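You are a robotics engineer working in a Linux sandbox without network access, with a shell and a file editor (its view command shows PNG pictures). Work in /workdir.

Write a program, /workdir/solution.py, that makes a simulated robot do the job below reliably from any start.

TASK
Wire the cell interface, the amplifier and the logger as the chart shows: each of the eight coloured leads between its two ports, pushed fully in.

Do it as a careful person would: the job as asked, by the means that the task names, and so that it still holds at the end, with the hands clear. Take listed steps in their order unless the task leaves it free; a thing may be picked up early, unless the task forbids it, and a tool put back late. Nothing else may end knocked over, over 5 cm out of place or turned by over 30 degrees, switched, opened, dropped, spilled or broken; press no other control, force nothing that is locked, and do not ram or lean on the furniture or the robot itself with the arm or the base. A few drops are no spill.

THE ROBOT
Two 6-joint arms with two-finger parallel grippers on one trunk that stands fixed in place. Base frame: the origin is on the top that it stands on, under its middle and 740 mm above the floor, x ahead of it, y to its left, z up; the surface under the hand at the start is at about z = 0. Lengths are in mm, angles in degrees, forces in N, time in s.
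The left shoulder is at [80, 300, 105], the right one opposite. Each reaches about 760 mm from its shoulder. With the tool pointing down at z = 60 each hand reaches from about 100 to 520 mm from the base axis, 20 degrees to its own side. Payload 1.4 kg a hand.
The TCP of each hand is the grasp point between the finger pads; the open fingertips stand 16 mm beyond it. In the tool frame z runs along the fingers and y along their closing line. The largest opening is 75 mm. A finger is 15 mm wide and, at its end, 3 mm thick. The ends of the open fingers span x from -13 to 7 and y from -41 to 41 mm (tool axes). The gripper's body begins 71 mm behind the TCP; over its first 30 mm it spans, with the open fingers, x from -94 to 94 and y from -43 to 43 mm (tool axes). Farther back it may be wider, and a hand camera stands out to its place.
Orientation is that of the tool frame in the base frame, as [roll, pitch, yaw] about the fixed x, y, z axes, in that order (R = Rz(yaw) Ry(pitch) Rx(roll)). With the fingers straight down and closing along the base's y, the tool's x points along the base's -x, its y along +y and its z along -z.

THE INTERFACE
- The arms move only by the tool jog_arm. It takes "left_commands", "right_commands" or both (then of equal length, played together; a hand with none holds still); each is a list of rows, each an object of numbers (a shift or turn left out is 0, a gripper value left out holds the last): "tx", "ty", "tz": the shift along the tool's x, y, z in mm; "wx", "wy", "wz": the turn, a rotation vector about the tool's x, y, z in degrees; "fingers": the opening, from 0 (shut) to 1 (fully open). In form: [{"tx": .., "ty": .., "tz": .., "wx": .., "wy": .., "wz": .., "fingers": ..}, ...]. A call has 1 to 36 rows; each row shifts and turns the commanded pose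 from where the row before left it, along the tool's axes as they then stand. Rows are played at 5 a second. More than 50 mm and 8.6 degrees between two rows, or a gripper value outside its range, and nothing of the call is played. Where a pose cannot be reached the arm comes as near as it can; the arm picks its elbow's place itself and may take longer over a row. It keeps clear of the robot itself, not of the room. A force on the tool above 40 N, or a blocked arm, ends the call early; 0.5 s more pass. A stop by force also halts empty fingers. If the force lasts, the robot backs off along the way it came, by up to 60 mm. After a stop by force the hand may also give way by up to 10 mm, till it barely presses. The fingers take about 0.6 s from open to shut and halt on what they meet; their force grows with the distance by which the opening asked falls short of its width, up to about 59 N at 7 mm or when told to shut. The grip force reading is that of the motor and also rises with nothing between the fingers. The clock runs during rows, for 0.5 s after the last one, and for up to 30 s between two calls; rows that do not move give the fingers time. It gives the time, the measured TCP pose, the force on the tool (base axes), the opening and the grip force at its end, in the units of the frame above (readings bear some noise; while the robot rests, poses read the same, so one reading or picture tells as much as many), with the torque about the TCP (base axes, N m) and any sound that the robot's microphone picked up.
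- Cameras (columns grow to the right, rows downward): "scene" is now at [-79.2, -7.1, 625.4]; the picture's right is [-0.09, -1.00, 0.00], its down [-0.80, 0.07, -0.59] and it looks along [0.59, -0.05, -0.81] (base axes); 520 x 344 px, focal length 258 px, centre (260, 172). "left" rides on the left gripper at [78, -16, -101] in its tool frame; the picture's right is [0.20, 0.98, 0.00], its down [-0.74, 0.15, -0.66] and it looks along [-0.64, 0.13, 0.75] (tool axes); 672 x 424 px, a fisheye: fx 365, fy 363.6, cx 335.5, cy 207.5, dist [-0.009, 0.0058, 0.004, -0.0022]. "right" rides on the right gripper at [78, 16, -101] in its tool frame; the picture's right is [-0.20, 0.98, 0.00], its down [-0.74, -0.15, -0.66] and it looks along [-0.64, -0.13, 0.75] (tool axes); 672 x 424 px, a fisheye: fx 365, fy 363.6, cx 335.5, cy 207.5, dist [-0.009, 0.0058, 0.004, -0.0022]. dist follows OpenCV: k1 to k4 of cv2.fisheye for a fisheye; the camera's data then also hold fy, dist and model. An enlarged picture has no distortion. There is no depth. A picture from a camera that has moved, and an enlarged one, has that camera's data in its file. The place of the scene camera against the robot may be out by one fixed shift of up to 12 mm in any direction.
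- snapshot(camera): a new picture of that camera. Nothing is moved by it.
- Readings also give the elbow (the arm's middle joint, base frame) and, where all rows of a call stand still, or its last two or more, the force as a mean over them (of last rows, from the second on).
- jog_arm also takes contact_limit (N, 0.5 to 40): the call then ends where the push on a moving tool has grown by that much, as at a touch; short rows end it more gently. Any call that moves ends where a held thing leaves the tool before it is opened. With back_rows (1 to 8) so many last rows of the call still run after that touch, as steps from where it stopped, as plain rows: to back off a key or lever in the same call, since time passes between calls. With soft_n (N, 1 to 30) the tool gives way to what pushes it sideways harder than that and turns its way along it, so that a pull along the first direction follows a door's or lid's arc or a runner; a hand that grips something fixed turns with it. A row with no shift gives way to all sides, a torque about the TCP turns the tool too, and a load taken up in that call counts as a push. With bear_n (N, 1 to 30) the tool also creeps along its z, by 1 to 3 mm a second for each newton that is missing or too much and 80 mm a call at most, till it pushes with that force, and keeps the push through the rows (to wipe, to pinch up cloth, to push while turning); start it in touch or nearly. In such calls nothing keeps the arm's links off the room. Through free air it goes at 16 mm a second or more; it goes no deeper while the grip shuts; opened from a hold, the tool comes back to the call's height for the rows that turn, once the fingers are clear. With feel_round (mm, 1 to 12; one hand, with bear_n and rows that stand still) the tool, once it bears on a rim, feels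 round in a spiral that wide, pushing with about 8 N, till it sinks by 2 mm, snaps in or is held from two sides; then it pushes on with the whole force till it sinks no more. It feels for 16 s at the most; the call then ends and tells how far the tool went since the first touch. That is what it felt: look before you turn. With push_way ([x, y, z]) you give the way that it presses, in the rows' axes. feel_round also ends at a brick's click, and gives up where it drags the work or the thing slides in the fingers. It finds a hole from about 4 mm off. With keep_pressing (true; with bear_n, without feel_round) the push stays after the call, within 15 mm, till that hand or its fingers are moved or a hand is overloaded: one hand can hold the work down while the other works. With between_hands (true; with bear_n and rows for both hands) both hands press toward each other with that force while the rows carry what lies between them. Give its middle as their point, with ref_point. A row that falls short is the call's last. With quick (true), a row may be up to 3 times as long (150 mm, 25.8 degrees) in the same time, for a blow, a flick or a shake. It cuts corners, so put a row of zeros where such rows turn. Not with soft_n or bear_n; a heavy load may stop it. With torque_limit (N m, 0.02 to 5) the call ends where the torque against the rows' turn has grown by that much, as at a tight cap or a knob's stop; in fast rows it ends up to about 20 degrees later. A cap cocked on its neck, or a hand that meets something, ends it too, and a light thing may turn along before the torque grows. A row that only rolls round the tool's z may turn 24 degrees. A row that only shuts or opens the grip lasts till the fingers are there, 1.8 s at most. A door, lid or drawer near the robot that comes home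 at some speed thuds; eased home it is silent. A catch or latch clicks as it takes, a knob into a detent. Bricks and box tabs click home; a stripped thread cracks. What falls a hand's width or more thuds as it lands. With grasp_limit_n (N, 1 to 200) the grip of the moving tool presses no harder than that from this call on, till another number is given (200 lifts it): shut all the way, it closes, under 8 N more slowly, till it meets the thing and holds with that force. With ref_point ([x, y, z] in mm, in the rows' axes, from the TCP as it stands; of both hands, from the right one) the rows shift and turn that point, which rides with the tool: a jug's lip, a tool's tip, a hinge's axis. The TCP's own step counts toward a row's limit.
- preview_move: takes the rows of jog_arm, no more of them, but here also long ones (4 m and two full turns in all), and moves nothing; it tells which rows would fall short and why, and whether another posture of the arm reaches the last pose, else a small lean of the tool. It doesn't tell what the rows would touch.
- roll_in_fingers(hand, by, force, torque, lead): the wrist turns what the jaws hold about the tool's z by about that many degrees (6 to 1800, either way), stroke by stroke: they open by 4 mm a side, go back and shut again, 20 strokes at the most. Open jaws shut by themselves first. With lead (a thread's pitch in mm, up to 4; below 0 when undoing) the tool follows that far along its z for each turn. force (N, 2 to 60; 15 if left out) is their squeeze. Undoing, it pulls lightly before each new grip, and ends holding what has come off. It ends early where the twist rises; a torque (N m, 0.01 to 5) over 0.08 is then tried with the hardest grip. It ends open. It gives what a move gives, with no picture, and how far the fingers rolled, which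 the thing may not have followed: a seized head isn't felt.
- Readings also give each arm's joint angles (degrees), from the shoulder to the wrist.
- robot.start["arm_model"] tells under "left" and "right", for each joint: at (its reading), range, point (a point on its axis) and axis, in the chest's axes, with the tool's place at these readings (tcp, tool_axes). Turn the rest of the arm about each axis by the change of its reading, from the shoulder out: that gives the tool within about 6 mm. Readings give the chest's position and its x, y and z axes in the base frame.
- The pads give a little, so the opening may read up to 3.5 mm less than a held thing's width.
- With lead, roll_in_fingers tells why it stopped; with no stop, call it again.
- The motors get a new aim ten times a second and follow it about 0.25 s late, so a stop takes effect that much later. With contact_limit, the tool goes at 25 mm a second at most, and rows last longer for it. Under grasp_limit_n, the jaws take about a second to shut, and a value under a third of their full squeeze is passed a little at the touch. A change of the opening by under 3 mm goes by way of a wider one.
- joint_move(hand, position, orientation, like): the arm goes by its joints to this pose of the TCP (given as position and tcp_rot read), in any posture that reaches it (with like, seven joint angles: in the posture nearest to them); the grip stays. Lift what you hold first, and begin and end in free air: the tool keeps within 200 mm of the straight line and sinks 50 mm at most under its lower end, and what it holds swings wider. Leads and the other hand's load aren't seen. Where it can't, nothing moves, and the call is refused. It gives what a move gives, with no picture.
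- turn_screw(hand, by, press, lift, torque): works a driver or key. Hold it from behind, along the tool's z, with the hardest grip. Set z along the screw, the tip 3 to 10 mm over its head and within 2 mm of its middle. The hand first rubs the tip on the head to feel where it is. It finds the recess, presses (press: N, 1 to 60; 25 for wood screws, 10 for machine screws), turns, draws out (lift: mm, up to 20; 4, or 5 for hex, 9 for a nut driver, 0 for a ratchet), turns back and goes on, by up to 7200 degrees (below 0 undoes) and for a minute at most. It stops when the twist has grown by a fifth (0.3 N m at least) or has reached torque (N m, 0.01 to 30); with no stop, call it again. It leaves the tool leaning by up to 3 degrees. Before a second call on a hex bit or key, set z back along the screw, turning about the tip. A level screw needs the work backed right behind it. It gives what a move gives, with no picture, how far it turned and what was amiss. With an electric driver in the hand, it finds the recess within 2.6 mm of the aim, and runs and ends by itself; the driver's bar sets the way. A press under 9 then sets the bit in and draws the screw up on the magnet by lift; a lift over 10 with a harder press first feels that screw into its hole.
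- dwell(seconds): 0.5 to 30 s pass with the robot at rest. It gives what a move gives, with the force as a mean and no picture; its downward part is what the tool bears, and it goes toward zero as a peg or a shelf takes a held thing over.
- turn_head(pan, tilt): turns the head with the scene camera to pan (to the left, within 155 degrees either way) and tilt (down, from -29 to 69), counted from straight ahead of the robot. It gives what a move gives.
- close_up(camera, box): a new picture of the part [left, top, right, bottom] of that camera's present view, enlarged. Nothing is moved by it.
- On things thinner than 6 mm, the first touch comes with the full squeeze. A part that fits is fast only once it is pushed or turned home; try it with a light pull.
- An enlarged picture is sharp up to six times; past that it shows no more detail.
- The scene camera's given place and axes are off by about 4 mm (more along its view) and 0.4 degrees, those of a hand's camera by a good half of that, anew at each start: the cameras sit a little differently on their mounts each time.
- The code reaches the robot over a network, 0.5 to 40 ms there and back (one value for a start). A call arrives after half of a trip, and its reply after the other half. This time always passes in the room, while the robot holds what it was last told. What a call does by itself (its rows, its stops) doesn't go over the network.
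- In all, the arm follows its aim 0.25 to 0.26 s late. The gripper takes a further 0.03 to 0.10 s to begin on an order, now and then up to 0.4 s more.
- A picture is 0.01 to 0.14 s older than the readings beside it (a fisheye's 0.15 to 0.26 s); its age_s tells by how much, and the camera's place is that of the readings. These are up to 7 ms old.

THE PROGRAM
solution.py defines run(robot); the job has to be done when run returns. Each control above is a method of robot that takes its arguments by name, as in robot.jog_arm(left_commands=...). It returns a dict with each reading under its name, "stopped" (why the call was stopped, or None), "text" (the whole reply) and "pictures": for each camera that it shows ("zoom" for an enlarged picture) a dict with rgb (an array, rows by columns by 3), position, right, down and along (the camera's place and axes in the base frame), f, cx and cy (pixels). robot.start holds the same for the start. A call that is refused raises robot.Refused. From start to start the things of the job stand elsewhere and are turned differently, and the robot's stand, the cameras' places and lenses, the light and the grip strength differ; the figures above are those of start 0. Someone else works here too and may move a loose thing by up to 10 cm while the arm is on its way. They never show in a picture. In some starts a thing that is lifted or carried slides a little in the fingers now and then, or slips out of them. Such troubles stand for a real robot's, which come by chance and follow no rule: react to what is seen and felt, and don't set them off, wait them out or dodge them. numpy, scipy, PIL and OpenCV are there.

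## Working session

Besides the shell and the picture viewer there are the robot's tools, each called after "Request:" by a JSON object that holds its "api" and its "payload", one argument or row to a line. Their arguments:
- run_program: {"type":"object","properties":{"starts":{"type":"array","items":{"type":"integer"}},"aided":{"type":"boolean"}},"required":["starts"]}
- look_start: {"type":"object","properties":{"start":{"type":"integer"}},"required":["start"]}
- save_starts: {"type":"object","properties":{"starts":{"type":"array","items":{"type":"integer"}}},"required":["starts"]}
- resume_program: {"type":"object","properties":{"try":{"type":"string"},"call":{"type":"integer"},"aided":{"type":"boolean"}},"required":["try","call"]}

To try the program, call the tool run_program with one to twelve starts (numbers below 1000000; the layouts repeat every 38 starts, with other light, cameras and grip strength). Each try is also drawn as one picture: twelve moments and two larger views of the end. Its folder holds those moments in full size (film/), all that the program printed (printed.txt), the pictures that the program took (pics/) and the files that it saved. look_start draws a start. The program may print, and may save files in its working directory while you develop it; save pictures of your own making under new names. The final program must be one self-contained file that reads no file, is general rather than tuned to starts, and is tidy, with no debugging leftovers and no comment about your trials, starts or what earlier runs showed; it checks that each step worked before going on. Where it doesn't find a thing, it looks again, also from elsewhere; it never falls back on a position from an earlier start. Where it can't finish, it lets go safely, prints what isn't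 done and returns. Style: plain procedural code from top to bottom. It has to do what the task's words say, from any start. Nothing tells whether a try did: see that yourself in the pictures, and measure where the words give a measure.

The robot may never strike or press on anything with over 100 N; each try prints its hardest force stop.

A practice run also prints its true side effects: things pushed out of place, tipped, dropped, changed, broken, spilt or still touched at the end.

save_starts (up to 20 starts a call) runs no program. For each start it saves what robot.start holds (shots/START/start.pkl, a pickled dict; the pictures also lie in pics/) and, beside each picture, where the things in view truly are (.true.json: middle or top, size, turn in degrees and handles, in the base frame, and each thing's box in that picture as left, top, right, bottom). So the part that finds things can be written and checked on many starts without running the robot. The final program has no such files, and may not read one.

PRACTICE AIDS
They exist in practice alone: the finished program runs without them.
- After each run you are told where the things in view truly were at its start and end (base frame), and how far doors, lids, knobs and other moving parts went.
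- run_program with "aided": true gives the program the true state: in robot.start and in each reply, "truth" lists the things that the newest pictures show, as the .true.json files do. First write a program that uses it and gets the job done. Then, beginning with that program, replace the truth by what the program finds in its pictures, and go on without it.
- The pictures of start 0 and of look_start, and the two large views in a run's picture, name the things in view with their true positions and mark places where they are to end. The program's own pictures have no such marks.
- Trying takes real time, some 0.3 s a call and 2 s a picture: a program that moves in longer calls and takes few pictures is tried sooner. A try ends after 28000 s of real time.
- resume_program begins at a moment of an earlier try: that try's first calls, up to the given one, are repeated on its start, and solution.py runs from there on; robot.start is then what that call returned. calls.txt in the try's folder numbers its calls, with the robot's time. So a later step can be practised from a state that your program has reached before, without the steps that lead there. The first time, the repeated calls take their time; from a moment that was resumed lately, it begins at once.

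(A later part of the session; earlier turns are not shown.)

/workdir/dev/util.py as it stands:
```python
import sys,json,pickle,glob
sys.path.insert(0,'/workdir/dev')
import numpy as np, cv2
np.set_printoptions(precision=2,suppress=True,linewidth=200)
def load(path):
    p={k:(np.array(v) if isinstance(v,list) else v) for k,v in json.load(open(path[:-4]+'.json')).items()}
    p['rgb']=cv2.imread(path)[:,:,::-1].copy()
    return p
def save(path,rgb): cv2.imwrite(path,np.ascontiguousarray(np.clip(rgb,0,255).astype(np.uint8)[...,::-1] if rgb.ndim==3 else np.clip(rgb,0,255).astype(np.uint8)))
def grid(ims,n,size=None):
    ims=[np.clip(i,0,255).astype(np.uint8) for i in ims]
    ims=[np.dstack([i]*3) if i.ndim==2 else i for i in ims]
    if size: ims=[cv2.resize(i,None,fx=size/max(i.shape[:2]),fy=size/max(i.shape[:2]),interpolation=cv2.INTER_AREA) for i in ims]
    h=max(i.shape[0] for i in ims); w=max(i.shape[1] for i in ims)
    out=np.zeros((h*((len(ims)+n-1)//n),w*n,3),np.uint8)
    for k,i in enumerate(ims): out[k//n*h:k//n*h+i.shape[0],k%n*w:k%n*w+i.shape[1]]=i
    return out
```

View /workdir/tmp/a.jpg

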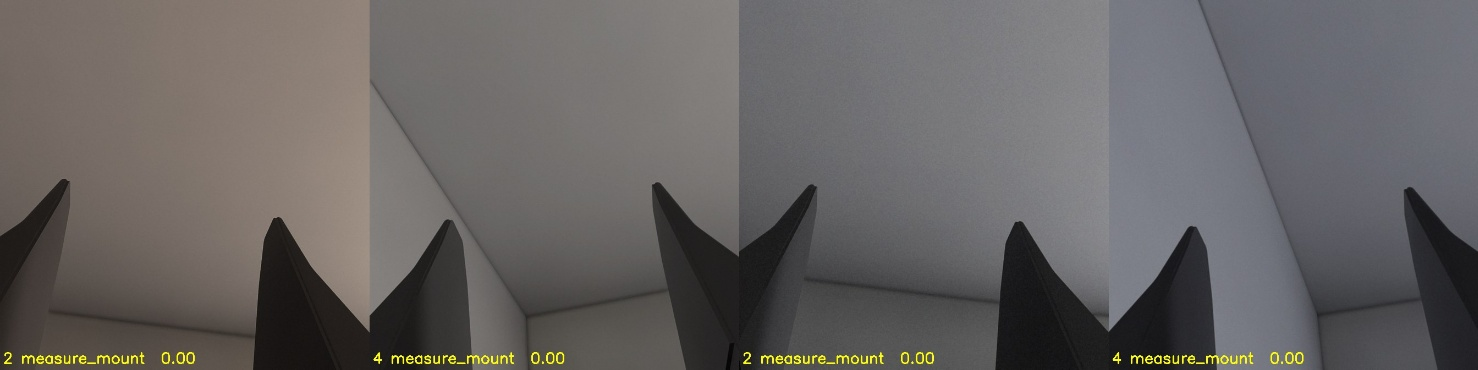

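Request:
{"api": "run_program", "payload": {
  "starts": [0,36,12]
}}

```text
start 0: the program ran to its end; ended at 184 s after 157 calls; force stops 0; side effects: sc red b is still touched; picture: runs/013_start0/film.png
truly, at the start (base frame, mm): yellow lead middle [206.0, 156.0, 3.0]; yellow plug middle [223.0, 339.0, 7.0], turned -78.0 degrees; yellow plug middle [185.0, -25.0, 7.0], turned -112.0 degrees; purple lead middle [151.0, 73.0, 3.0]; purple plug middle [172.0, 256.0, 7.0], turned 147.0 degrees; purple plug middle [141.0, -110.0, 7.0], turned -177.0 degrees; white lead middle [290.0, 229.0, 3.0]; white plug middle [293.0, 412.0, 7.0], turned -70.0 degrees; white plug middle [286.0, 47.0, 7.0], turned -106.0 degrees; red lead middle [341.0, 196.0, 3.0]; red plug middle [351.0, 378.0, 7.0], turned -76.0 degrees; red plug middle [329.0, 14.0, 7.0], turned -113.0 degrees; green lead middle [174.0, -290.0, 3.0]; green plug middle [184.0, -107.0, 7.0], turned -72.0 degrees; green plug middle [163.0, -471.0, 7.0], turned -109.0 degrees; black lead middle [306.0, -171.0, 6.0]
truly, at the end (base frame, mm): yellow lead middle [190.0, 158.0, 3.0]; yellow plug middle [199.0, 344.0, 7.0], turned 60.0 degrees; yellow plug middle [180.0, -27.0, 7.0], turned 167.0 degrees; purple lead middle [150.0, 73.0, 3.0]; purple plug middle [172.0, 256.0, 7.0], turned -106.0 degrees; purple plug middle [141.0, -110.0, 7.0], turned -96.0 degrees; white lead middle [287.0, 230.0, 3.0]; white plug middle [293.0, 412.0, 7.0], turned 90.0 degrees; white plug middle [288.0, 47.0, 7.0], turned -140.0 degrees; red lead middle [247.0, 280.0, 15.0]; red plug middle [362.0, 412.0, 7.0], turned -73.0 degrees; red plug middle [265.0, 178.0, 42.0], turned 111.0 degrees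; green lead middle [132.0, -296.0, 3.0]; green plug middle [165.0, -123.0, 7.0], turned -90.0 degrees; green plug middle [163.0, -471.0, 7.0], turned -107.0 degrees; black lead middle [167.0, -280.0, 3.0]
black lead: the pin does not come to rest before the hole
blue lead: the pin does not come to rest before the hole
red lead: the panel is not seen well
stopped: the left arm fell short
not done: red, orange, yellow, green, blue, purple, white, black

start 36: the program ran to its end; ended at 125 s after 107 calls; force stops 1, the hardest at 46 N; side effects: sc red b is still touched; picture: runs/013_start36/film.png
truly, at the start (base frame, mm): yellow lead middle [140.0, 357.0, 4.0]; yellow plug middle [111.0, 537.0, 7.0], turned -132.0 degrees; yellow plug middle [168.0, 177.0, 7.0], turned -30.0 degrees; purple lead middle [139.0, 333.0, 3.0]; purple plug middle [160.0, 514.0, 7.0], turned -85.0 degrees; purple plug middle [116.0, 152.0, 7.0], turned -115.0 degrees; white lead middle [284.0, 429.0, 3.0]; white plug middle [264.0, 611.0, 7.0], turned -63.0 degrees; white plug middle [303.0, 248.0, 7.0], turned -99.0 degrees; red lead middle [352.0, 417.0, 3.0]; red plug middle [347.0, 599.0, 7.0], turned -72.0 degrees; red plug middle [355.0, 234.0, 7.0], turned -108.0 degrees; green lead middle [227.0, 20.0, 4.0]; green plug middle [228.0, 203.0, 7.0], turned -11.0 degrees; green plug middle [223.0, -161.0, 7.0], turned -135.0 degrees; black lead middle [250.0, -89.0, 3.0]
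truly, at the end (base frame, mm): yellow lead middle [139.0, 357.0, 4.0]; yellow plug middle [168.0, 177.0, 7.0], turned -34.0 degrees; purple lead middle [133.0, 335.0, 3.0]; purple plug middle [116.0, 152.0, 7.0], turned -132.0 degrees; white lead middle [181.0, 531.0, 3.0]; white plug middle [270.0, 665.0, 7.0], turned -119.0 degrees; white plug middle [217.0, 370.0, 7.0], turned -86.0 degrees; red lead middle [202.0, 528.0, 11.0]; red plug middle [328.0, 601.0, 7.0], turned -122.0 degrees; red plug middle [254.0, 428.0, 42.0], turned -117.0 degrees; green lead middle [227.0, 20.0, 4.0]; green plug middle [228.0, 203.0, 7.0], turned -11.0 degrees; green plug middle [223.0, -161.0, 7.0], turned -135.0 degrees; black lead middle [250.0, -89.0, 3.0]; black plug middle [268.0, 93.0, 7.0], turned -75.0 degrees; black plug middle [231.0, -270.0, 7.0], turned -115.0 degrees
red lead: the left arm was stopped: stopped in row 3 (left hand): the force on the tool passed its limit at 46 N (the readings are from after the stop); the commanded pose is now the measured one
stopped: the left arm fell short
not done: red, orange, yellow, green, blue, purple, white, black

start 12: the program ran to its end; ended at 1549 s after 1298 calls; force stops 1, the hardest at 40 N; side effects: none; picture: runs/013_start12/film.png
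truly, at the start (base frame, mm): yellow lead middle [213.0, 328.0, 6.0]; yellow plug middle [215.0, 508.0, 7.0], turned -24.0 degrees; yellow plug middle [195.0, 152.0, 7.0], turned -106.0 degrees; purple lead middle [243.0, 263.0, 3.0]; purple plug middle [249.0, 447.0, 7.0], turned 39.0 degrees; purple plug middle [221.0, 79.0, 7.0], turned 171.0 degrees; white lead middle [294.0, 293.0, 3.0]; white plug middle [285.0, 476.0, 7.0], turned -66.0 degrees; white plug middle [302.0, 111.0, 7.0], turned -103.0 degrees; red lead middle [221.0, 267.0, 5.0]; red plug middle [263.0, 92.0, 7.0], turned -93.0 degrees; green lead middle [270.0, -269.0, 3.0]; green plug middle [213.0, -96.0, 7.0], turned -51.0 degrees; green plug middle [325.0, -443.0, 7.0], turned -87.0 degrees; black lead middle [173.0, -112.0, 3.0]; black plug middle [190.0, 70.0, 7.0], turned -75.0 degrees
truly, at the end (base frame, mm): yellow lead middle [198.0, 124.0, 13.0]; yellow plug middle [192.0, 152.0, 17.0], turned -33.0 degrees; yellow plug middle [273.0, 187.0, 9.0], turned -6.0 degrees; purple lead middle [272.0, 259.0, 7.0]; purple plug middle [243.0, 437.0, 7.0], turned 34.0 degrees; purple plug middle [323.0, 115.0, 9.0], turned -36.0 degrees; white lead middle [219.0, 81.0, 3.0]; white plug middle [297.0, 232.0, 7.0], turned 2.0 degrees; white plug middle [248.0, -86.0, 7.0], turned 141.0 degrees; red lead middle [317.0, 222.0, 23.0]; red plug middle [392.0, 343.0, 41.0], turned -23.0 degrees; red plug middle [382.0, 94.0, 42.0], turned -93.0 degrees; green lead middle [226.0, -65.0, 5.0]; green plug middle [251.0, 113.0, 7.0], turned 138.0 degrees; green plug middle [236.0, -245.0, 7.0], turned 98.0 degrees; black lead middle [245.0, 19.0, 21.0]
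black lead: the right arm was stopped: stopped in row 1 (right hand): the force on the tool passed its limit at 40 N (the readings are from after the stop); the commanded pose is now the measured one
white lead: the pin does not come to rest before the hole
green lead: the pin does not come to rest before the hole
yellow lead: the panel is not seen well
purple lead: the pin does not come to rest before the hole
black lead: the pin does not come to rest before the hole
black lead: the pin does not come to rest before the hole
white lead: the pin does not come to rest before the hole
red lead: the plug does not go in
purple lead: the pin does not come to rest before the hole
yellow lead: the pin does not come to rest before the hole
yellow lead: the panel is not seen well
yellow lead: the panel is not seen well
yellow lead: the panel is not seen well
yellow lead: the panel is not seen well
yellow lead: the panel is not seen well
orange lead: the plug does not go in
blue lead: the panel is not seen well
yellow lead: the panel is not seen well
yellow lead: the panel is not seen well
stopped: the left arm fell short
not done: orange, yellow, green, blue, purple, white
```

```bash
cd /workdir; cut -c1-330 runs/013_start0/log.txt | grep -v '== step' | head -90
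```

```text
[2 t4] mount left [-1.24  3.61  0.74]
[4 t8] mount right [-0.33  2.46 -0.84]
[16 t16]   port (0, 3) off [-3.19 -4.99 13.36 -2.75 -1.27  2.49] share 1.00
[18 t18]   port (0, 2) off [ 1.24  0.39 -1.16  0.24 -0.42  0.17] share 1.00
[20 t21]   port (0, 0) off [-2.    1.24 -1.14  0.23 -0.3  -0.14] share 1.00
[22 t24]   port (1, 3) off [-4.61 -4.07  3.78 -0.95 -0.01  0.19] share 1.00
[23 t28] belief left [ 0.74 -0.4   0.06  1.65  1.2   2.67  0.   -0.54 -0.45 -0.33  0.04 -0.   -0.05 -0.08 -0.26  0.03 -0.08 -0.01] scene [  0.27   5.17 -12.33  -0.28  -0.29  -0.05] boxes [ 371.6   237.78    6.76  405.06   15.3     0.56  407.41 -270.23    0.18] wall -635.0
[25 t32]   port (1, 4) off [ 9.93 -6.21  3.04 -2.12  0.68 -0.01] share 0.98
[27 t34]   port (2, 0) off [-3.78  0.62 -0.75 -0.51  0.39  0.46] share 1.00
[29 t37]   port (2, 0) off [-0.88  1.11  1.47 -0.3   0.06 -0.02] share 1.00
[31 t39]   port (1, 3) off [ 0.95 -1.08  1.69  0.15  0.5  -0.49] share 1.00
[32 t43] belief right [ 0.07 -0.91  0.5  -0.47 -2.06  1.19  0.   -0.39 -0.21 -0.08 -0.01 -0.   -0.05 -0.02 -0.03 -0.03  0.03  0.06] scene [ -0.42   4.39 -10.8   -0.23  -0.44  -0.16] boxes [ 372.36  240.57    7.05  407.24   18.39    0.86  408.86 -266.54    0.82] wall -635.0
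[41 t43]    -> black [362.   1.] 72 right grasp 0 42 cost 559 port (1, 7) via [] cpu 1.8
[43 t56]   lying off [ 0.71 -1.15  0.4  -0.14 -0.49 -0.95] score 1.89 share 0.73
[47 t61]   shut 12.5 58.6 at [360.96  -5.27  19.75]
[50 t66]   held off [ 2.66 -0.17 -3.09  0.24 13.22 -0.03] usual [ 3.24 -0.26 -2.24  0.41 12.63  0.21] score 0.59 share 0.61
[50 t66]   port (1, 7) off [-2.18  0.09 -0.46 -0.22  0.04 -0.2 ] share 0.95
[50 t66]   tip [-20.    -1.17   5.5 ] rot [ 0.6 13.2  0.3] slip [ 2.7 -3.1 13.2] F [ 2.7  1.2 -0.3] sh 0.61 0.95 
[52 t68]   tip [-7.11  0.94  1.53] rot [ 0.4  0.2 -0.4] slip [ 0.5  0.  -0. ] F [ 0.8 -0.   0.6] sh 0.60 0.53 
[54 t69]   tip [0.17 1.14 0.2 ] rot [-0.4 -0.4 -0.1] slip [-0.9 -0.  -0.1] F [-0.5  0.   0.3] sh 0.65 0.92 
[56 t70]   tip [-1.51 -0.96 -0.24] rot [-0.3 -0.2 -0.1] slip [ 0.1 -0.  -0.3] F [ 1.3  2.  -1. ] sh 0.64 0.94 
[58 t71]   tip [-2.31 -1.36 -0.24] rot [-0.5  0.4  0.1] slip [3.5 0.  0.5] F [-1.7 -2.   0.6] sh 0.58 0.66 
[60 t73]   tip [-0.54 -1.67 -0.32] rot [-0.2 -0.3  0.2] slip [ 1.9 -0.1 -0.7] F [-1.1 -1.1 -1.5] sh 0.55 0.68 
[62 t74]   tip [-1.53  2.51 -0.39] rot [0.3 0.2 0. ] slip [-1.9  0.1  0.6] F [-0.5 -1.6 -0.2] sh 0.57 0.94 
[64 t75]   tip [-3.07  0.11  1.62] rot [ 0.5 -0.3 -0.6] slip [-1.1 -0.1 -0.5] F [2.  1.6 0.1] sh 0.49 0.94 
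[66 t76]   tip [-0.62 -0.22 -1.04] rot [0.2 0.5 0. ] slip [1.8 0.1 0.4] F [-2.3 -1.  -0.4] sh 0.55 0.96 
[67 t77] >>> black lead: the pin does not come to rest before the hole
[81 t89]    -> blue [ 366. -364.] -63 right grasp 0 42 cost 588 port (0, 4) via [] cpu 1.4
[83 t102]   lying off [ 0.74 -0.55 -1.4  -0.48 -0.01 -2.25] score 1.97 share 0.72
[87 t106]   shut 12.9 58.6 at [ 363.61 -359.18   17.96]
[90 t116]   held off [-1.79  0.27  0.54 -0.43  0.78 -0.07] usual [-2.79  0.01  0.84 -0.74  0.96  0.22] score 0.66 share 0.56
[90 t116]   port (0, 4) off [ 0.77  0.27  2.76  0.19  0.19 -0.24] share 1.00
[90 t116]   tip [-26.66  -1.97  14.44] rot [-0.7  0.8  0.1] slip [-1.8  0.5  0.8] F [0.1 1.1 2.1] sh 0.56 1.00 
[92 t118]   tip [-3.32  0.87  1.27] rot [ 0.  -1.1 -0.1] slip [ 1.9 -0.5 -1. ] F [-1.2 -1.3  0.2] sh 0.60 1.00 
[94 t120]   tip [-1.28  0.19 -2.79] rot [0.1 1.7 0. ] slip [ 0.6 -0.5  1.6] F [ 0.8  3.  -1.4] sh 0.52 1.00 
[96 t121]   tip [-0.57 -1.88 -2.26] rot [-0.1  0.6 -0.4] slip [ 0.4 -0.1  0.1] F [2.5 3.2 0.1] sh 0.52 1.00 
[98 t122]   tip [-2.42 -0.14 -0.83] rot [-0.1  0.3 -0.2] slip [ 0.3 -0.1  0.5] F [1.9 1.8 0.2] sh 0.54 1.00 
[100 t123]   tip [-3.51 -0.24  0.76] rot [-0.2 -0.7 -0.2] slip [-1.   0.4 -0.9] F [-0.5  0.2 -0.4] sh 0.51 1.00 
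[102 t124]   tip [-3.91  1.03  1.17] rot [ 0.2 -1.4  0.4] slip [-0.3  0.3 -1.3] F [-1.2 -0.3 -0.8] sh 0.61 1.00 
[104 t125]   tip [-1.98  0.59  2.24] rot [ 0.3 -0.7  0.1] slip [-0.   0.  -0.1] F [-1.6 -3.1 -1.2] sh 0.64 1.00 
[106 t126]   tip [-2.05  0.61 -0.68] rot [-0.1  0.4  0.2] slip [-0.1 -0.   0.1] F [-1.8 -3.7 -1.5] sh 0.60 1.00 
[107 t128] >>> blue lead: the pin does not come to rest before the hole
[121 t140]    -> red [326.  24.] -93 left grasp 0 42 cost 590 port (0, 0) via [] cpu 0.9
[123 t151]   lying off [ 1.84 -0.73 -1.52  0.49 -0.03  0.06] score 1.99 share 0.74
[127 t156]   shut 12.9 58.6 at [325.39  26.97  17.23]
[130 t161]   held off [ 1.51  0.53  0.1   0.11  1.95 -0.11] usual [ 0.68  0.21  1.27 -0.02  2.    0.01] score 0.68 share 0.64
[130 t161]   port (0, 0) off [-1.94  1.11  0.06  0.37  0.29  0.29] share 1.00
[130 t161]   tip [-20.3   -3.46  14.98] rot [-0.   1.9 -0.8] slip [1.5 0.1 2. ] F [ 1.5 -2.2  0.5] sh 0.64 1.00 
[132 t164]   tip [-3.96  2.8   1.66] rot [-0.1 -0.1  0.7] slip [-0.2  0.1 -0.4] F [-1.3 -0.2  1.4] sh 0.52 1.00 
[134 t165]   tip [-4.12  2.11  1.12] rot [-0.  -1.8  0.5] slip [-1.   0.5 -1.7] F [-1.6  1.   0.7] sh 0.68 1.00 
[136 t166]   tip [-0.76 -2.14 -0.78] rot [ 0.1  1.5 -0.4] slip [ 1.  -0.6  2.1] F [-2.3  1.7 -2.3] sh 0.55 1.00 
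[138 t167]   tip [-2.75 -0.51 -2.24] rot [-0.1  1.7 -0.3] slip [ 0.4 -0.2  0.9] F [ 1.5 -0.5  0.5] sh 0.61 1.00 
[140 t168]   tip [-2.7   1.44  1.1 ] rot [ 0.8 -1.8  0.3] slip [-0.9  0.4 -1.4] F [ 2.6 -1.   0.6] sh 0.60 1.00 
[142 t170]   tip [-2.01 -1.61  1.79] rot [-0.5 -0.4 -0. ] slip [ 0.3 -0.1 -0. ] F [-2.4  0.3 -1.8] sh 0.56 1.00 
[144 t171]   tip [-2.39 -0.02  0.48] rot [-0.3 -0.5 -0.1] slip [-0.1  0.1 -0.6] F [-0.2  0.4 -0.2] sh 0.52 1.00 
[146 t172]   tip [1.91 0.27 0.25] rot [-0.1 -0.8  0.3] slip [-0.5  0.3 -0.9] F [-3.1  1.  -2. ] sh 0.68 1.00 
[148 t174]   tip [ 5.74  0.34 -1.2 ] rot [-0.2  1.4  0.1] slip [ 0.7 -0.5  1.8] F [-5.6  0.3  1.4] sh 0.55 1.00 
[150 t175]   tip [ 8.34  0.3  -2.47] rot [0.5 3.4 0.1] slip [-0.1 -0.3  2. ] F [-7.5  1.3  4.7] sh 0.71 1.00 
[152 t177]   tip [ 9.54  0.42 -1.41] rot [0.2 2.3 0. ] slip [ 0.4  0.2 -1.8] F [-9.7  0.3  4.4] sh 0.59 1.00 
[154 t179]   tip [ 9.66  0.36 -1.05] rot [-0.3  2.3 -0.1] slip [-0.3  0.1 -0.3] F [-8.6 -0.2 -0.6] sh 0.64 1.00 
[156 t180] >>> red lead: the panel is not seen well
[157 t184] >>> stopped: the left arm fell short
[157 t184] >>> not done: red, orange, yellow, green, blue, purple, white, black
[157 t184] end; real 278 s, cpu 48 s
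```

```bash
cd /workdir && cut -c1-300 runs/013_start36/log.txt | grep -v '== step' | head -60
```

```text
[2 t4] mount left [ 1.75  0.79 -1.71]
[4 t8] mount right [-0.92 -0.7   5.08]
[18 t17]   port (0, 2) off [  3.83   3.59 -11.91  -0.81   2.61   2.29] share 1.00
[20 t20]   port (0, 0) off [4.8  2.19 4.95 0.16 0.74 0.25] share 1.00
[22 t23]   port (1, 3) off [ 1.52  2.    1.51 -0.85  1.01  0.58] share 1.00
[23 t27] belief left [-0.29 -0.64 -0.26 -1.35  1.28  2.17  0.   -0.67  0.08 -0.03 -0.01  0.    0.2   0.13 -0.39 -0.14  0.07  0.02] scene [-2.45 -7.55 10.06  0.33  0.09  0.22] boxes [418.28 432.09  -0.51 416.78 209.92  -0.21 414.82 -75.7   -0.34] wall -436.0
[25 t31]   port (1, 4) off [-4.85  7.99  8.12  0.59  0.62  0.66] share 0.94
[27 t34]   port (2, 0) off [-3.23 -0.6  -1.19 -0.41 -0.09  0.37] share 1.00
[29 t36]   port (2, 0) off [-2.84  1.25 -1.54 -0.41 -0.01  0.23] share 1.00
[31 t38]   port (1, 3) off [-0.16 -0.24  1.64  0.08  0.29 -0.3 ] share 1.00
[32 t43] belief right [-1.04 -0.34  0.34 -0.33 -0.22  0.1   0.   -0.36 -0.57 -0.21  0.09  0.    0.15 -0.02  0.25  0.04  0.12  0.06] scene [-3.01 -6.59 10.28  0.26  0.1   0.51] boxes [418.32 431.46  -0.76 416.3  209.61  -0.42 411.3  -75.59  -0.19] wall -436.0
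[41 t43]    -> red [360. 236.] -87 left grasp 0 42 cost 515 port (0, 0) via [] cpu 0.9
[43 t56]   lying off [ 0.21  1.38 -1.57 -1.2   0.21 -2.54] score 1.94 share 0.79
[46 t61]   shut 12.8 55.8 at [361.93 241.37  17.21]
[49 t66]   held off [ 1.2   0.75  0.85 -0.05 -0.81 -0.08] usual [ 0.39  0.75  1.27 -0.16 -0.52 -0.04] score 0.61 share 0.74
[49 t66]   port (0, 0) off [ 0.66  1.47 -1.07  0.38  0.97  0.34] share 0.99
[49 t66]   tip [-23.02  -2.06  17.68] rot [-0.5 -1.8 -0.6] slip [ 1.2  0.9 -0.8] F [ 0.2  0.9 -0.4] sh 0.74 0.99 
[51 t68]   tip [-5.85  2.71  0.79] rot [0.3 0.3 0.4] slip [-0.1  0.  -0.2] F [-2.9 -1.9 -2.1] sh 0.75 1.00 
[53 t70]   tip [-1.26  0.26 -1.99] rot [0.2 2.5 0. ] slip [ 1.4 -0.8  2.6] F [-0.5  0.2  1.8] sh 0.67 1.00 
[55 t71]   tip [ 0.31 -1.78 -0.24] rot [-0.4 -2.7 -0. ] slip [ 3.4 -0.1 -3.1] F [ 2.4  1.1 -0.3] sh 0.65 1.00 
[57 t72]   tip [-2.84  1.24  0.26] rot [-0.4  0.8 -0.1] slip [-1.  -0.   1.4] F [-1.6 -0.8 -2.1] sh 0.53 1.00 
[59 t73]   tip [-5.26 -0.35  0.32] rot [ 0.3  0.6 -0.2] slip [-3.1  0.7  0.1] F [ 1.8  1.7 -0.3] sh 0.59 1.00 
[61 t74]   tip [-3.93  0.32  0.52] rot [-0.1 -1.1  0.3] slip [-0.6  0.4 -1.2] F [0.6 1.1 0.5] sh 0.72 1.00 
[63 t76]   tip [ 2.13  0.42 -0.85] rot [0.3 2.1 0. ] slip [ 1.1 -0.8  2.6] F [-3.4 -0.9 -1.8] sh 0.61 1.00 
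[65 t78]   tip [3.89 0.02 0.12] rot [0.3 0.7 0.2] slip [-1.   0.6 -2.4] F [-6.4  0.   0.3] sh 0.71 1.00 
[67 t80]   tip [ 5.72 -0.06  0.26] rot [0.5 1.1 0.1] slip [-0.2  0.1  0. ] F [-4.3  1.1 -5. ] sh 0.72 1.00 
[69 t82]   tip [10.55  0.7   0.19] rot [ 1.  -0.5  0. ] slip [ 3.6 -1.  -1.9] F [-0.1  4.2 -7. ] sh 0.68 1.00 
[71 t83]   tip [ 7.82 -0.08  0.19] rot [1.1 1.9 0.2] slip [-3.5  1.1  1.9] F [-7.7  0.6 -6.4] sh 0.73 1.00 
[73 t85]   tip [ 7.94 -0.11  0.12] rot [ 1.2  1.9 -0. ] slip [-0.1  0.   0.1] F [-4.1  2.4 -7.9] sh 0.73 1.00 
[75 t87]   tip [ 8.17 -0.11  0.08] rot [ 1.1  1.9 -0.1] slip [ 0.1 -0.   0. ] F [-2.5  3.4 -9.5] sh 0.75 1.00 
[77 t89]   tip [ 8.29 -0.15  0.06] rot [1.6 2.3 0. ] slip [-0.2  0.   0.1] F [-4.7  4.2 -8.6] sh 0.67 1.00 
[79 t91]   tip [ 9.61 -0.03 -1.32] rot [1.3 3.7 0. ] slip [ 0.7 -0.4  1.5] F [ -6.    5.1 -10.9] sh 0.64 1.00 
[81 t93]   tip [10.09 -0.15 -0.38] rot [ 1.5  2.2 -0.1] slip [-0.5  0.3 -1.4] F [ -9.6   2.7 -13.4] sh 0.68 0.99 
[83 t101]   held off [ 2.26  0.57 -0.5  -0.31 -0.06 -0.04] usual [ 2.76  1.37  0.75 -0.31 -0.45  0.06] score 0.60 share 0.56
[83 t101]   port (0, 0) off [-8.47 -5.51 -1.56  0.42  0.19  0.49] share 0.87
[83 t101]   tip [6.4  1.23 0.24] rot [-1.3  0.1 -0.7] slip [ 2.3 -0.5 -0.1] F [ 3.1 -1.4  0.6] sh 0.56 0.87 
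[85 t103]   tip [ 3.85  1.05 -1.38] rot [0.4 2.2 0. ] slip [-0.8 -0.4  2.8] F [ 6.3  0.9 -3.6] sh 0.58 0.77 
[87 t104]   tip [ 1.73  0.82 -1.14] rot [0.1 0.7 0.3] slip [-0.3  0.   0.3] F [ 8.7  0.5 -3.5] sh 0.64 0.86 
[89 t105]   tip [ 0.5   0.49 -0.15] rot [-0.3 -0.4  0.6] slip [-1.   0.4 -1. ] F [ 8.1 -0.7 -5.4] sh 0.71 0.73 
[91 t106]   tip [-3.84  0.94  1.57] rot [-0.2 -2.   0.1] slip [-0.3  0.3 -1.8] F [ 3.6 -0.7 -5.6] sh 0.69 0.79 
[93 t108]   tip [-3.4   0.84  1.73] rot [ 0.  -0.1 -0.2] slip [ 0. -0. -0.] F [-3.3 -2.2  1.9] sh 0.71 0.80 
[95 t109]   tip [-0.71  0.58  0.22] rot [ 0.3  1.5 -0.3] slip [ 0.4 -0.4  1.6] F [-5.5 -0.7  7.3] sh 0.70 0.67 
[97 t110]   tip [ 0.43  0.45 -0.01] rot [0.1 1.1 0.1] slip [ 0.1 -0.  -0.1] F [-12.1  -2.6  15.5] sh 0.73 0.72 
[99 t112]   tip [ 1.13  0.62 -1.11] rot [0.6 2.7 0.3] slip [ 0.4 -0.3  1.4] F [-10.8  -2.2   5.6] sh 0.64 0.76 
[101 t114]   tip [ 1.89  0.85 -0.03] rot [0.7 1.2 0.1] slip [ 0.1  0.2 -1.7] F [-5.5 -1.  -4.8] sh 0.58 0.79 
[103 t118]   held off [-0.43 -0.25  0.06  0.29  0.33  0.07] usual [0.96 0.86 0.81 0.18 1.38 0.38] score 0.66 share 0.68
[103 t118]   port (0, 0) off [-2.49 -5.01 -4.97 -2.14 -0.08  0.52] share 0.57
[103 t118]   tip [-28.92  -3.66   3.31] rot [ 2.8 -0.4 -0.1] slip [-0.4  0.1  0.3] F [ 7.4 -0.  -4.1] sh 0.68 0.57 
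[105 t120]   tip [-25.67  -3.32   0.69] rot [-3.8  0.7  1.5] slip [-0.1  0.2 -2.6] F [-23.9  -2.5  26.1] sh 0.64 0.58 
[106 t122] >>> red lead: the left arm was stopped: stopped in row 3 (left hand): the force on the tool passed its limit at 46 N (the readings are from after the stop); the commanded pose is now the measured one
[107 t125] >>> stopped: the left arm fell short
[107 t125] >>> not done: red, orange, yellow, green, blue, purple, white, black
[107 t125] end; real 180 s, cpu 27 s
```

```bash
cd /workdir && cat > dev/sheet.py <<'E'
# usage: sheet.py run_dir n size idx...   (contact sheet of debug pictures by their call numbers)
import sys,glob,pickle,cv2,numpy as np
sys.path.insert(0,'/workdir/dev')
from util import *
d=sys.argv[1]; n=int(sys.argv[2]); size=int(sys.argv[3]); calls=[int(a) for a in sys.argv[4:]]
by={}
for f in sorted(glob.glob(d+'/d*.pkl')):
    p=pickle.load(open(f,'rb')); by[p['call']]=glob.glob(f[:-4]+'_*.jpg')[0]
save('/workdir/tmp/a.jpg',grid([cv2.imread(by[c])[...,::-1] for c in calls],n,size))
E
python dev/sheet.py runs/013_start36 3 560 43 49 53 55 67 81
```

```text
(no output)
```

View /workdir/tmp/a.jpg

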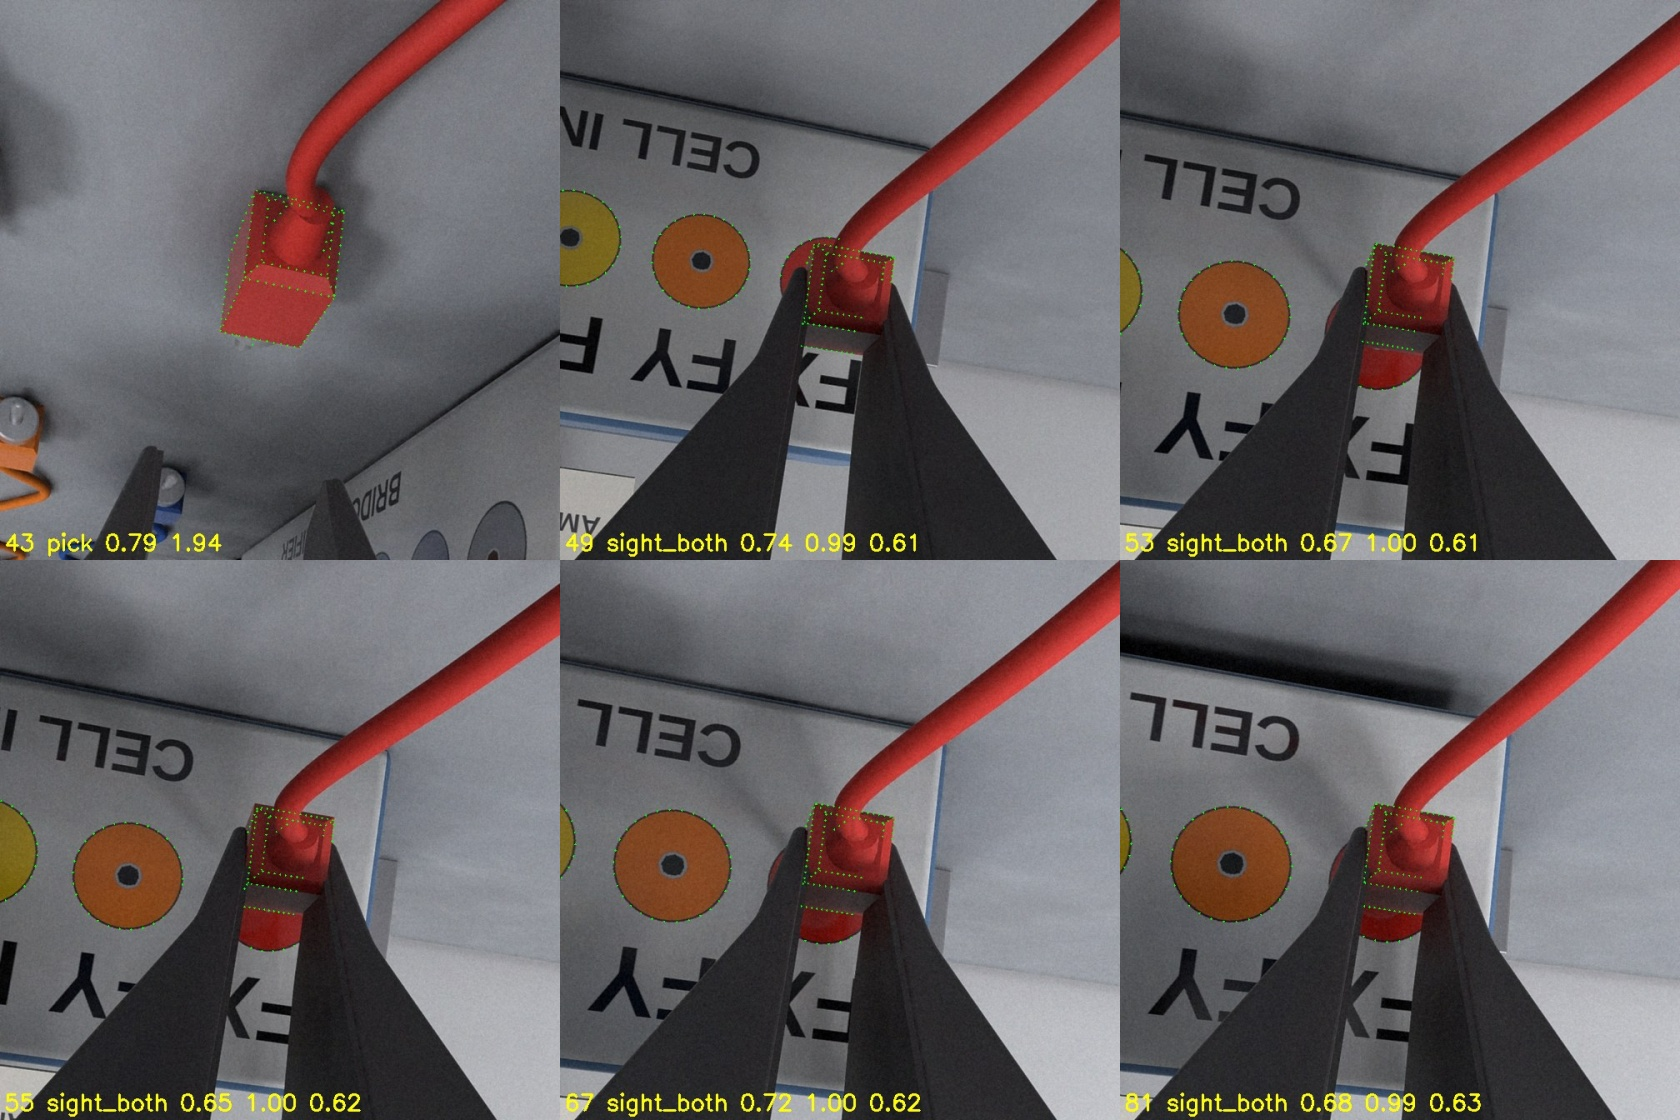

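```bash
cd /workdir && grep -n -B9 -A3 'snap' runs/013_start12/log.txt | cut -c1-170 | grep -v '== step' | head -120; grep -c tip runs/013_start12/log.txt; grep -n 'heard' runs/013_start12/log.txt | head -20
```

```text
204-[474 t549]   tip [-6.12 -1.97  1.86] rot [-0.1  0.  -0.1] slip [ 0.6 -0.  -0.3] F [-1.9  2.8 -1.3] sh 0.65 1.00 
205-[476 t550]   tip [-2.96  0.19  0.  ] rot [ 0.1  0.3 -0. ] slip [-0.1  0.   0.1] F [ 0.1 -1.   0.5] sh 0.66 1.00 
206-[478 t552]   tip [1.14 0.46 0.29] rot [-0.1  0.9  0. ] slip [-2.   0.5  1. ] F [-2.1  6.1 -0.2] sh 0.61 0.99 
207-[480 t553]   tip [4.19 0.61 0.33] rot [ 0.2  0.5 -0.4] slip [ 2.  -0.5 -0.9] F [-3.4  1.3  1. ] sh 0.60 1.00 
208-[482 t554]   tip [7.2  0.52 0.2 ] rot [ 0.   0.8 -0.3] slip [ 0.1 -0.  -0. ] F [-4.8  3.5  0.2] sh 0.69 0.99 
209-[484 t556]   tip [8.28 0.59 0.23] rot [ 0.1  1.3 -0.5] slip [-0.1  0.   0. ] F [-7.5  4.1  1. ] sh 0.67 1.00 
210-[486 t558]   tip [7.98 0.4  0.14] rot [-0.3  2.9 -0.3] slip [-1.3  0.3  0.9] F [-8.2 -6.6  4.4] sh 0.61 1.00 
211-[488 t560]   tip [9.88 0.86 0.05] rot [-1.   3.4 -0.2] slip [ 1.1 -0.3 -0.8] F [-12.3  -6.1   4.7] sh 0.59 1.00 
212-[490 t562]   tip [7.9  0.22 0.09] rot [-2.1  6.  -0.2] slip [-2.2  0.5  1.1] F [-16.9  -6.9   6.4] sh 0.61 1.00 
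213:[492 t564]   tip [13.21  0.43 -0.32] rot [-3.1  5.2  0.3] slip [ 2.3 -0.5 -1.2] F [-20.7  -1.    1.6] sh 0.64 0.99 snap
214-[497 t575]   port (1, 7) off [-0.01 -1.4   0.74  0.14  0.85  0.08] share 0.99
215-[497 t575]   seated depth 11.83 share 0.79
--
312-[711 t825]   held off [ 0.41 -0.53 -0.02 -0.83  0.75  0.  ] usual [ 0.38  0.1   0.5  -0.8   1.53  0.03] score 0.66 share 0.67
313-[711 t825]   port (1, 1) off [-6.51 -5.09 -2.75 -1.69  0.64 -0.21] share 0.46
314-[711 t825]   tip [-13.87   2.15  15.93] rot [-0.   0.1 -0.2] slip [ 0.4 -0.   0.7] F [ 0.9  1.8 -1. ] sh 0.67 0.46 
315-[713 t828]   tip [ 1.47 -0.12 -1.04] rot [-1.5  1.9 -1.3] slip [ 1.  -0.5  1.6] F [-1.9  2.   3.4] sh 0.57 0.91 
316-[715 t829]   tip [ 0.93 -0.    0.08] rot [ 0.2 -1.8 -0.4] slip [-0.6  0.4 -1.4] F [1.5 4.6 1.3] sh 0.61 0.91 
317-[717 t830]   tip [ 2.67 -0.19 -1.19] rot [-0.2  2.3  0.2] slip [ 0.7 -0.4  1.7] F [-7.3 -2.4  0.8] sh 0.63 0.90 
318-[719 t832]   tip [ 6.99 -0.09 -1.09] rot [0.7 2.7 0.1] slip [ 0.1 -0.  -0.2] F [-8.6 -2.2 -0. ] sh 0.64 0.93 
319-[721 t834]   tip [ 7.88 -0.04 -1.13] rot [0.6 3.4 0.4] slip [-0.1  0.   0. ] F [-6.7  5.   5.5] sh 0.61 0.92 
320-[723 t836]   tip [ 8.93 -0.1  -1.31] rot [1.2 4.6 0.4] slip [ 0.3 -0.1  0. ] F [-15.1   1.5   2.5] sh 0.63 0.92 
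321:[725 t838]   tip [13.37 -0.36 -1.38] rot [ 2.5  4.5 -0.7] slip [-0.3  0.1 -0.3] F [-9.3  5.1  1.4] sh 0.64 0.99 snap
322-[730 t847]   port (1, 1) off [-6.67 -0.48  1.12  0.02  0.53  0.52] share 0.99
323-[730 t847]   seated depth 11.68 share 0.76
332
```

```bash
cd /workdir && grep -E 'lying|shut|held off|>>>|   ->|seated depth' runs/013_start12/log.txt | cut -c1-150 | head -110
```

```text
[41 t43]    -> black [177.  65.] 84 right grasp 0 42 cost 620 port (2, 1) via [] cpu 2.2
[43 t57]   lying off [-7.58  1.92 -3.59 -3.41  0.53  4.05] score 1.66 share 0.37
[47 t62] >>> black lead: the right arm was stopped: stopped in row 1 (right hand): the force on the tool passed its limit at 40 N (the readings are fr
[59 t70]    -> white [290. 116.] -81 left grasp 0 42 cost 686 port (1, 6) via [] cpu 2.4
[61 t83]   lying off [-1.32 -3.65  0.88 -0.38 -0.02 -6.66] score 1.64 share 0.75
[64 t87]   shut 12.7 57.9 at [285.55 123.36  20.89]
[67 t93]   held off [-0.6  -0.18 -0.61  0.18  1.17 -0.16] usual [-0.47  0.23 -0.85  0.22  1.15  0.09] score 0.55 share 0.58
[84 t105] >>> white lead: the pin does not come to rest before the hole
[98 t117]    -> green [ 202. -100.] 105 right grasp 0 42 cost 726 port (1, 2) via [array([200.,  50.])] cpu 3.6
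[100 t132]   lying off [-1.14 -0.11 -2.97 -0.28  0.5  -5.32] score 1.49 share 0.43
[103 t136]   shut 13.1 58.4 at [ 203.37 -106.68   17.29]
[106 t143]   held off [-1.43  0.01  0.47 -0.06 10.47 -0.02] usual [-1.22  0.07  0.15 -0.47 11.07  0.09] score 0.67 share 0.67
[123 t155] >>> green lead: the pin does not come to rest before the hole
[137 t167]    -> yellow [183. 152.] -102 left grasp 0 42 cost 742 port (0, 2) via [] cpu 2.9
[139 t181]   lying off [ 1.71 -2.38  2.17 -0.7  -0.32 -0.47] score 1.91 share 0.47
[142 t185]   shut 13.0 58.0 at [181.98 156.52  21.23]
[145 t191]   held off [-1.68  0.57  0.68  0.28  2.23 -0.17] usual [-2.37  0.2   0.82  0.08  1.85 -0.16] score 0.70 share 0.65
[173 t215] >>> yellow lead: the panel is not seen well
[187 t227]    -> blue [ 336. -360.] -93 right grasp 0 42 cost 750 MOVE to [ 295. -350.] -60 cpu 3.2
[189 t242]   lying off [ 7.06  0.04 -1.89 -0.97 -0.45 -0.86] score 1.97 share 0.72
[193 t248]   shut 12.8 58.3 at [ 336.06 -359.98   17.14]
[208 t260]    -> purple [197.  88.] -102 left grasp 0 42 cost 785 port (0, 5) via [] cpu 2.5
[210 t274]   lying off [-0.76 -2.48  2.09 -0.25 -0.12 -1.46] score 1.94 share 0.73
[214 t279]   shut 12.8 57.8 at [195.22  95.62  21.82]
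[217 t284]   held off [-0.19  0.89 -0.28 -0.39 -0.59 -0.13] usual [-0.36 -0.09 -0.71 -0.45 -0.45  0.06] score 0.63 share 0.59
[234 t296] >>> purple lead: the pin does not come to rest before the hole
[248 t307]    -> black [170.  69.] 75 right grasp 0 42 cost 750 port (2, 1) via [] cpu 1.7
[250 t320]   lying off [-8.55  0.01 -1.98 -3.01 -0.11  3.99] score 1.56 share 0.40
[254 t326]   shut 13.2 57.8 at [166.72  58.32  19.36]
[257 t332]   held off [ 6.4   0.19  1.85 -0.18 10.06 -0.01] usual [ 6.08 -0.78  0.87 -0.36 10.21 -0.13] score 0.54 share 0.65
[279 t356]   held off [ 1.98 -0.32  0.05 -0.2   0.51 -0.  ] usual [21.12 -1.93 -2.74 -0.47  9.56 -0.17] score 0.56 share 0.46
[304 t377]   seated depth None share 0.15
[314 t381]    -> black [ 359. -207.] -21 right grasp 24 42 cost 54 port (1, 7) via [] cpu 0.2
[316 t392]   lying off [ 0.87  0.31 -0.46 -0.51  0.93  0.54] score 1.61 share 0.75
[319 t396]   shut 12.8 58.4 at [ 353.88 -206.75   19.46]
[322 t400]   held off [ 3.74  0.95 -1.93 -0.42 10.83 -0.12] usual [ 3.22  0.3  -2.64 -0.46 11.7  -0.1 ] score 0.61 share 0.69
[340 t415]   held off [-1.18  0.02  0.01 -0.3   0.12 -0.05] usual [ 0.8   0.42 -2.12 -0.57 11.78 -0.39] score 0.66 share 0.66
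[356 t429]   held off [-0.14 -0.02 -0.   -0.01  0.02 -0.06] usual [ 2.93  0.18 -2.58 -0.35 11.66 -0.66] score 0.64 share 0.71
[373 t440] >>> black lead: the pin does not come to rest before the hole
[387 t452]    -> black [ 249. -152.] -6 left grasp 0 42 cost 152 port (1, 7) via [] cpu 0.1
[389 t461]   lying off [-2.53  0.04  1.08 -0.13  1.35  1.34] score 1.69 share 0.77
[392 t465]   shut 13.0 58.2 at [ 239.91 -150.36   20.67]
[395 t469]   held off [-3.41  0.49 -1.86  0.13 12.42  0.08] usual [-3.31 -0.56 -2.02  0.01 13.95 -0.1 ] score 0.67 share 0.60
[411 t484]   held off [-0.86 -0.08  0.01  0.11  0.07 -0.08] usual [-2.75 -0.42 -1.8  -0.29 11.99  0.28] score 0.71 share 0.64
[433 t503]   held off [ 0.27  0.16  0.    0.07 -0.   -0.01] usual [-2.28 -0.29 -1.9  -0.04 12.    0.32] score 0.68 share 0.63
[450 t514] >>> black lead: the pin does not come to rest before the hole
[464 t526]    -> black [ 246. -152.] -3 left grasp 12 42 cost 300 port (1, 7) via [] cpu 0.2
[466 t539]   lying off [-2.37  2.2   0.53  0.03  1.63  1.45] score 1.61 share 0.77
[469 t543]   shut 13.0 58.0 at [ 238.34 -150.21   19.03]
[472 t546]   held off [ 2.9  -0.13  0.2   0.72 -1.06 -0.04] usual [2.14 0.02 1.03 0.89 0.48 0.03] score 0.60 share 0.63
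[497 t575]   seated depth 11.83 share 0.79
[507 t580]    -> white [ 261. -115.] -63 left grasp 0 42 cost 808 port (1, 6) via [] cpu 3.4
[509 t593]   lying off [-1.75 -1.34  2.01 -0.46 -0.04  0.69] score 1.70 share 0.72
[512 t598]   shut 12.7 58.1 at [ 256.02 -107.42   21.41]
[515 t603]   held off [ 2.67  0.66 -1.27 -0.04  4.61  0.07] usual [ 3.1   0.11 -1.34 -0.26  4.38 -0.05] score 0.52 share 0.58
[532 t615] >>> white lead: the pin does not come to rest before the hole
[546 t627]    -> red [139. 434.] 108 left grasp 12 42 cost 844 port (0, 0) via [] cpu 2.2
[548 t640]   lying off [1.93 0.79 1.25 1.43 2.31 1.61] score 1.87 share 0.65
[551 t644]   shut 13.0 58.3 at [141.4  429.6   20.89]
[554 t651]   held off [ 0.76 -1.23  0.74 -0.13 -1.28  0.04] usual [ 0.34 -0.34  0.4   0.15  0.86 -0.17] score 0.67 share 0.66
[581 t679]   seated depth 8.12 share 0.36
[591 t682]    -> red [258.  90.] -63 left grasp 0 42 cost 102 port (1, 1) via [] cpu 0.2
[593 t691]   lying off [-0.25 -1.62  1.64 -0.74  0.27 -3.96] score 2.01 share 0.75
[596 t696]   shut 13.1 58.2 at [253.58  93.97  21.02]
[599 t700]   held off [ 0.84  0.63  0.03 -0.27  0.38 -0.02] usual [ 0.21  0.37  0.42 -0.41  0.58  0.1 ] score 0.69 share 0.69
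[629 t731]   held off [ 0.11  0.02 -0.25  0.02  1.26  0.07] usual [ 0.74  0.42  0.07 -0.75  1.84 -0.23] score 0.70 share 0.54
[661 t763]   held off [-0.01  0.01 -0.02 -0.07  0.18 -0.02] usual [ 0.43  0.4   0.24 -0.59  1.32 -0.22] score 0.70 share 0.61
[688 t792] >>> red lead: the plug does not go in
[702 t806]    -> red [222.  90.] -24 right grasp 12 42 cost 253 port (1, 1) via [] cpu 0.2
[704 t816]   lying off [-0.96 -1.87  2.66  4.44  1.    1.81] score 1.97 share 0.70
[708 t821]   shut 12.8 58.5 at [213.13  89.71  21.8 ]
[711 t825]   held off [ 0.41 -0.53 -0.02 -0.83  0.75  0.  ] usual [ 0.38  0.1   0.5  -0.8   1.53  0.03] score 0.66 share 0.67
[730 t847]   seated depth 11.68 share 0.76
[740 t852]    -> purple [301.  86.] -69 left grasp 0 42 cost 820 port (0, 5) via [] cpu 1.8
[742 t862]   lying off [ 0.06  0.79  0.65 -1.09  0.75  0.56] score 1.95 share 0.70
[746 t867]   shut 12.7 57.8 at [299.36  92.62  21.53]
[749 t872]   held off [ 0.91  1.08 -0.22 -0.3   0.12 -0.05] usual [ 0.79  0.76 -1.54 -0.26  0.85  0.15] score 0.66 share 0.71
[766 t884] >>> purple lead: the pin does not come to rest before the hole
[780 t895]    -> blue [ 291. -350.] -78 right grasp 0 42 cost 841 MOVE to [ 270. -375.] -60 cpu 2.5
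[782 t908]   lying off [ 2.44  0.74 -1.46 -1.25  0.3   0.81] score 1.96 share 0.73
[785 t913]   shut 13.1 57.7 at [ 289.69 -345.29   16.73]
[800 t924]    -> orange [ 300. -278.] -99 right grasp 180 42 cost 784 MOVE to [ 220. -225.] -90 cpu 2.5
[802 t937]   lying off [ 0.73  2.08 -0.35  0.49  0.38 -0.71] score 1.40 share 0.78
[805 t942]   shut 12.8 58.0 at [ 300.94 -284.03   19.7 ]
[820 t955]    -> yellow [320. 228.] -33 left grasp 12 42 cost 874 port (0, 2) via [] cpu 3.3
[822 t967]   lying off [13.03  2.84 -2.53 -0.97 -0.58 -4.21] score 1.65 share 0.39
[826 t972]   shut 13.0 58.0 at [329.6  222.71  18.42]
[829 t976]   held off [ 1.94  1.7  -0.76  0.47 10.18 -0.07] usual [2.96 2.67 0.31 0.67 9.68 0.05] score 0.57 share 0.56
[846 t992]   seated depth None share 0.23
[856 t995]    -> yellow [177. 526.] 87 left grasp 0 42 cost 3 port (1, 3) via [] cpu 0.2
[858 t1005]   lying off [ 4.52 -5.84 -0.09  0.27  0.2  -1.44] score 2.00 share 0.53
[861 t1009]   shut 13.0 58.3 at [182.32 524.5   19.49]
[865 t1020]   held off [-3.74  0.76  0.67  0.15  1.74 -0.08] usual [-4.45 -0.05  0.68 -0.07  1.9  -0.08] score 0.61 share 0.47
[899 t1055]   held off [ 0.33  0.11 -2.16 -0.37 10.75  0.02] usual [-2.5   0.88 -1.89  0.41 11.68 -0.23] score 0.67 share 0.58
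[933 t1087]   held off [ -4.49  -0.62   2.08   0.23 -10.94   0.01] usual [-2.22  1.07  0.07  0.46  0.87  0.62] score 0.74 share 0.64
[950 t1100] >>> yellow lead: the pin does not come to rest before the hole
[964 t1111]    -> yellow [363. 156.] -12 left grasp 12 42 cost 229 port (1, 3) via [] cpu 0.2
[966 t1121]   lying off [ 6.88  1.55  0.77  3.47 -0.13  0.04] score 1.61 share 0.48
[969 t1125]   shut 12.8 57.9 at [364.33 152.99  21.25]
[972 t1129]   held off [-3.09 -0.03 -0.79 -0.5   2.32 -0.11] usual [-3.02  0.84 -1.58 -0.7   1.74 -0.25] score 0.68 share 0.62
[1004 t1162]   held off [ 0.05  0.04  0.09 -0.09 -1.03  0.04] usual [-1.38  0.92 -2.07 -0.84  1.09 -0.95] score 0.70 share 0.69
[1030 t1190]   held off [-0.46 -0.08 -2.14 -0.32 11.28 -0.04] usual [-2.53  0.73 -4.03 -0.8  12.31 -1.16] score 0.68 share 0.63
[1030 t1190] >>> yellow lead: the panel is not seen well
[1044 t1202]    -> yellow [240. -38.] -39 left grasp 12 42 cost 417 port (1, 3) via [] cpu 0.2
[1046 t1212]   lying off [ 2.65 -1.36  1.78 -0.18  0.98  0.16] score 1.97 share 0.78
[1050 t1218]   shut 12.7 58.0 at [237.5  -44.76  23.79]
[1053 t1221]   held off [ 8.12 -0.31 -3.05  0.31  2.91  0.14] usual [ 3.82  1.47 -5.95  0.2   5.31 -0.39] score 0.60 share 0.57
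[1053 t1221] >>> yellow lead: the panel is not seen well
[1067 t1234]    -> yellow [244.  22.] -12 left grasp 0 42 cost 473 port (1, 3) via [] cpu 0.2
[1069 t1243]   lying off [ 3.29 -1.73  2.11  0.12  1.06 -0.8 ] score 2.06 share 0.68
```

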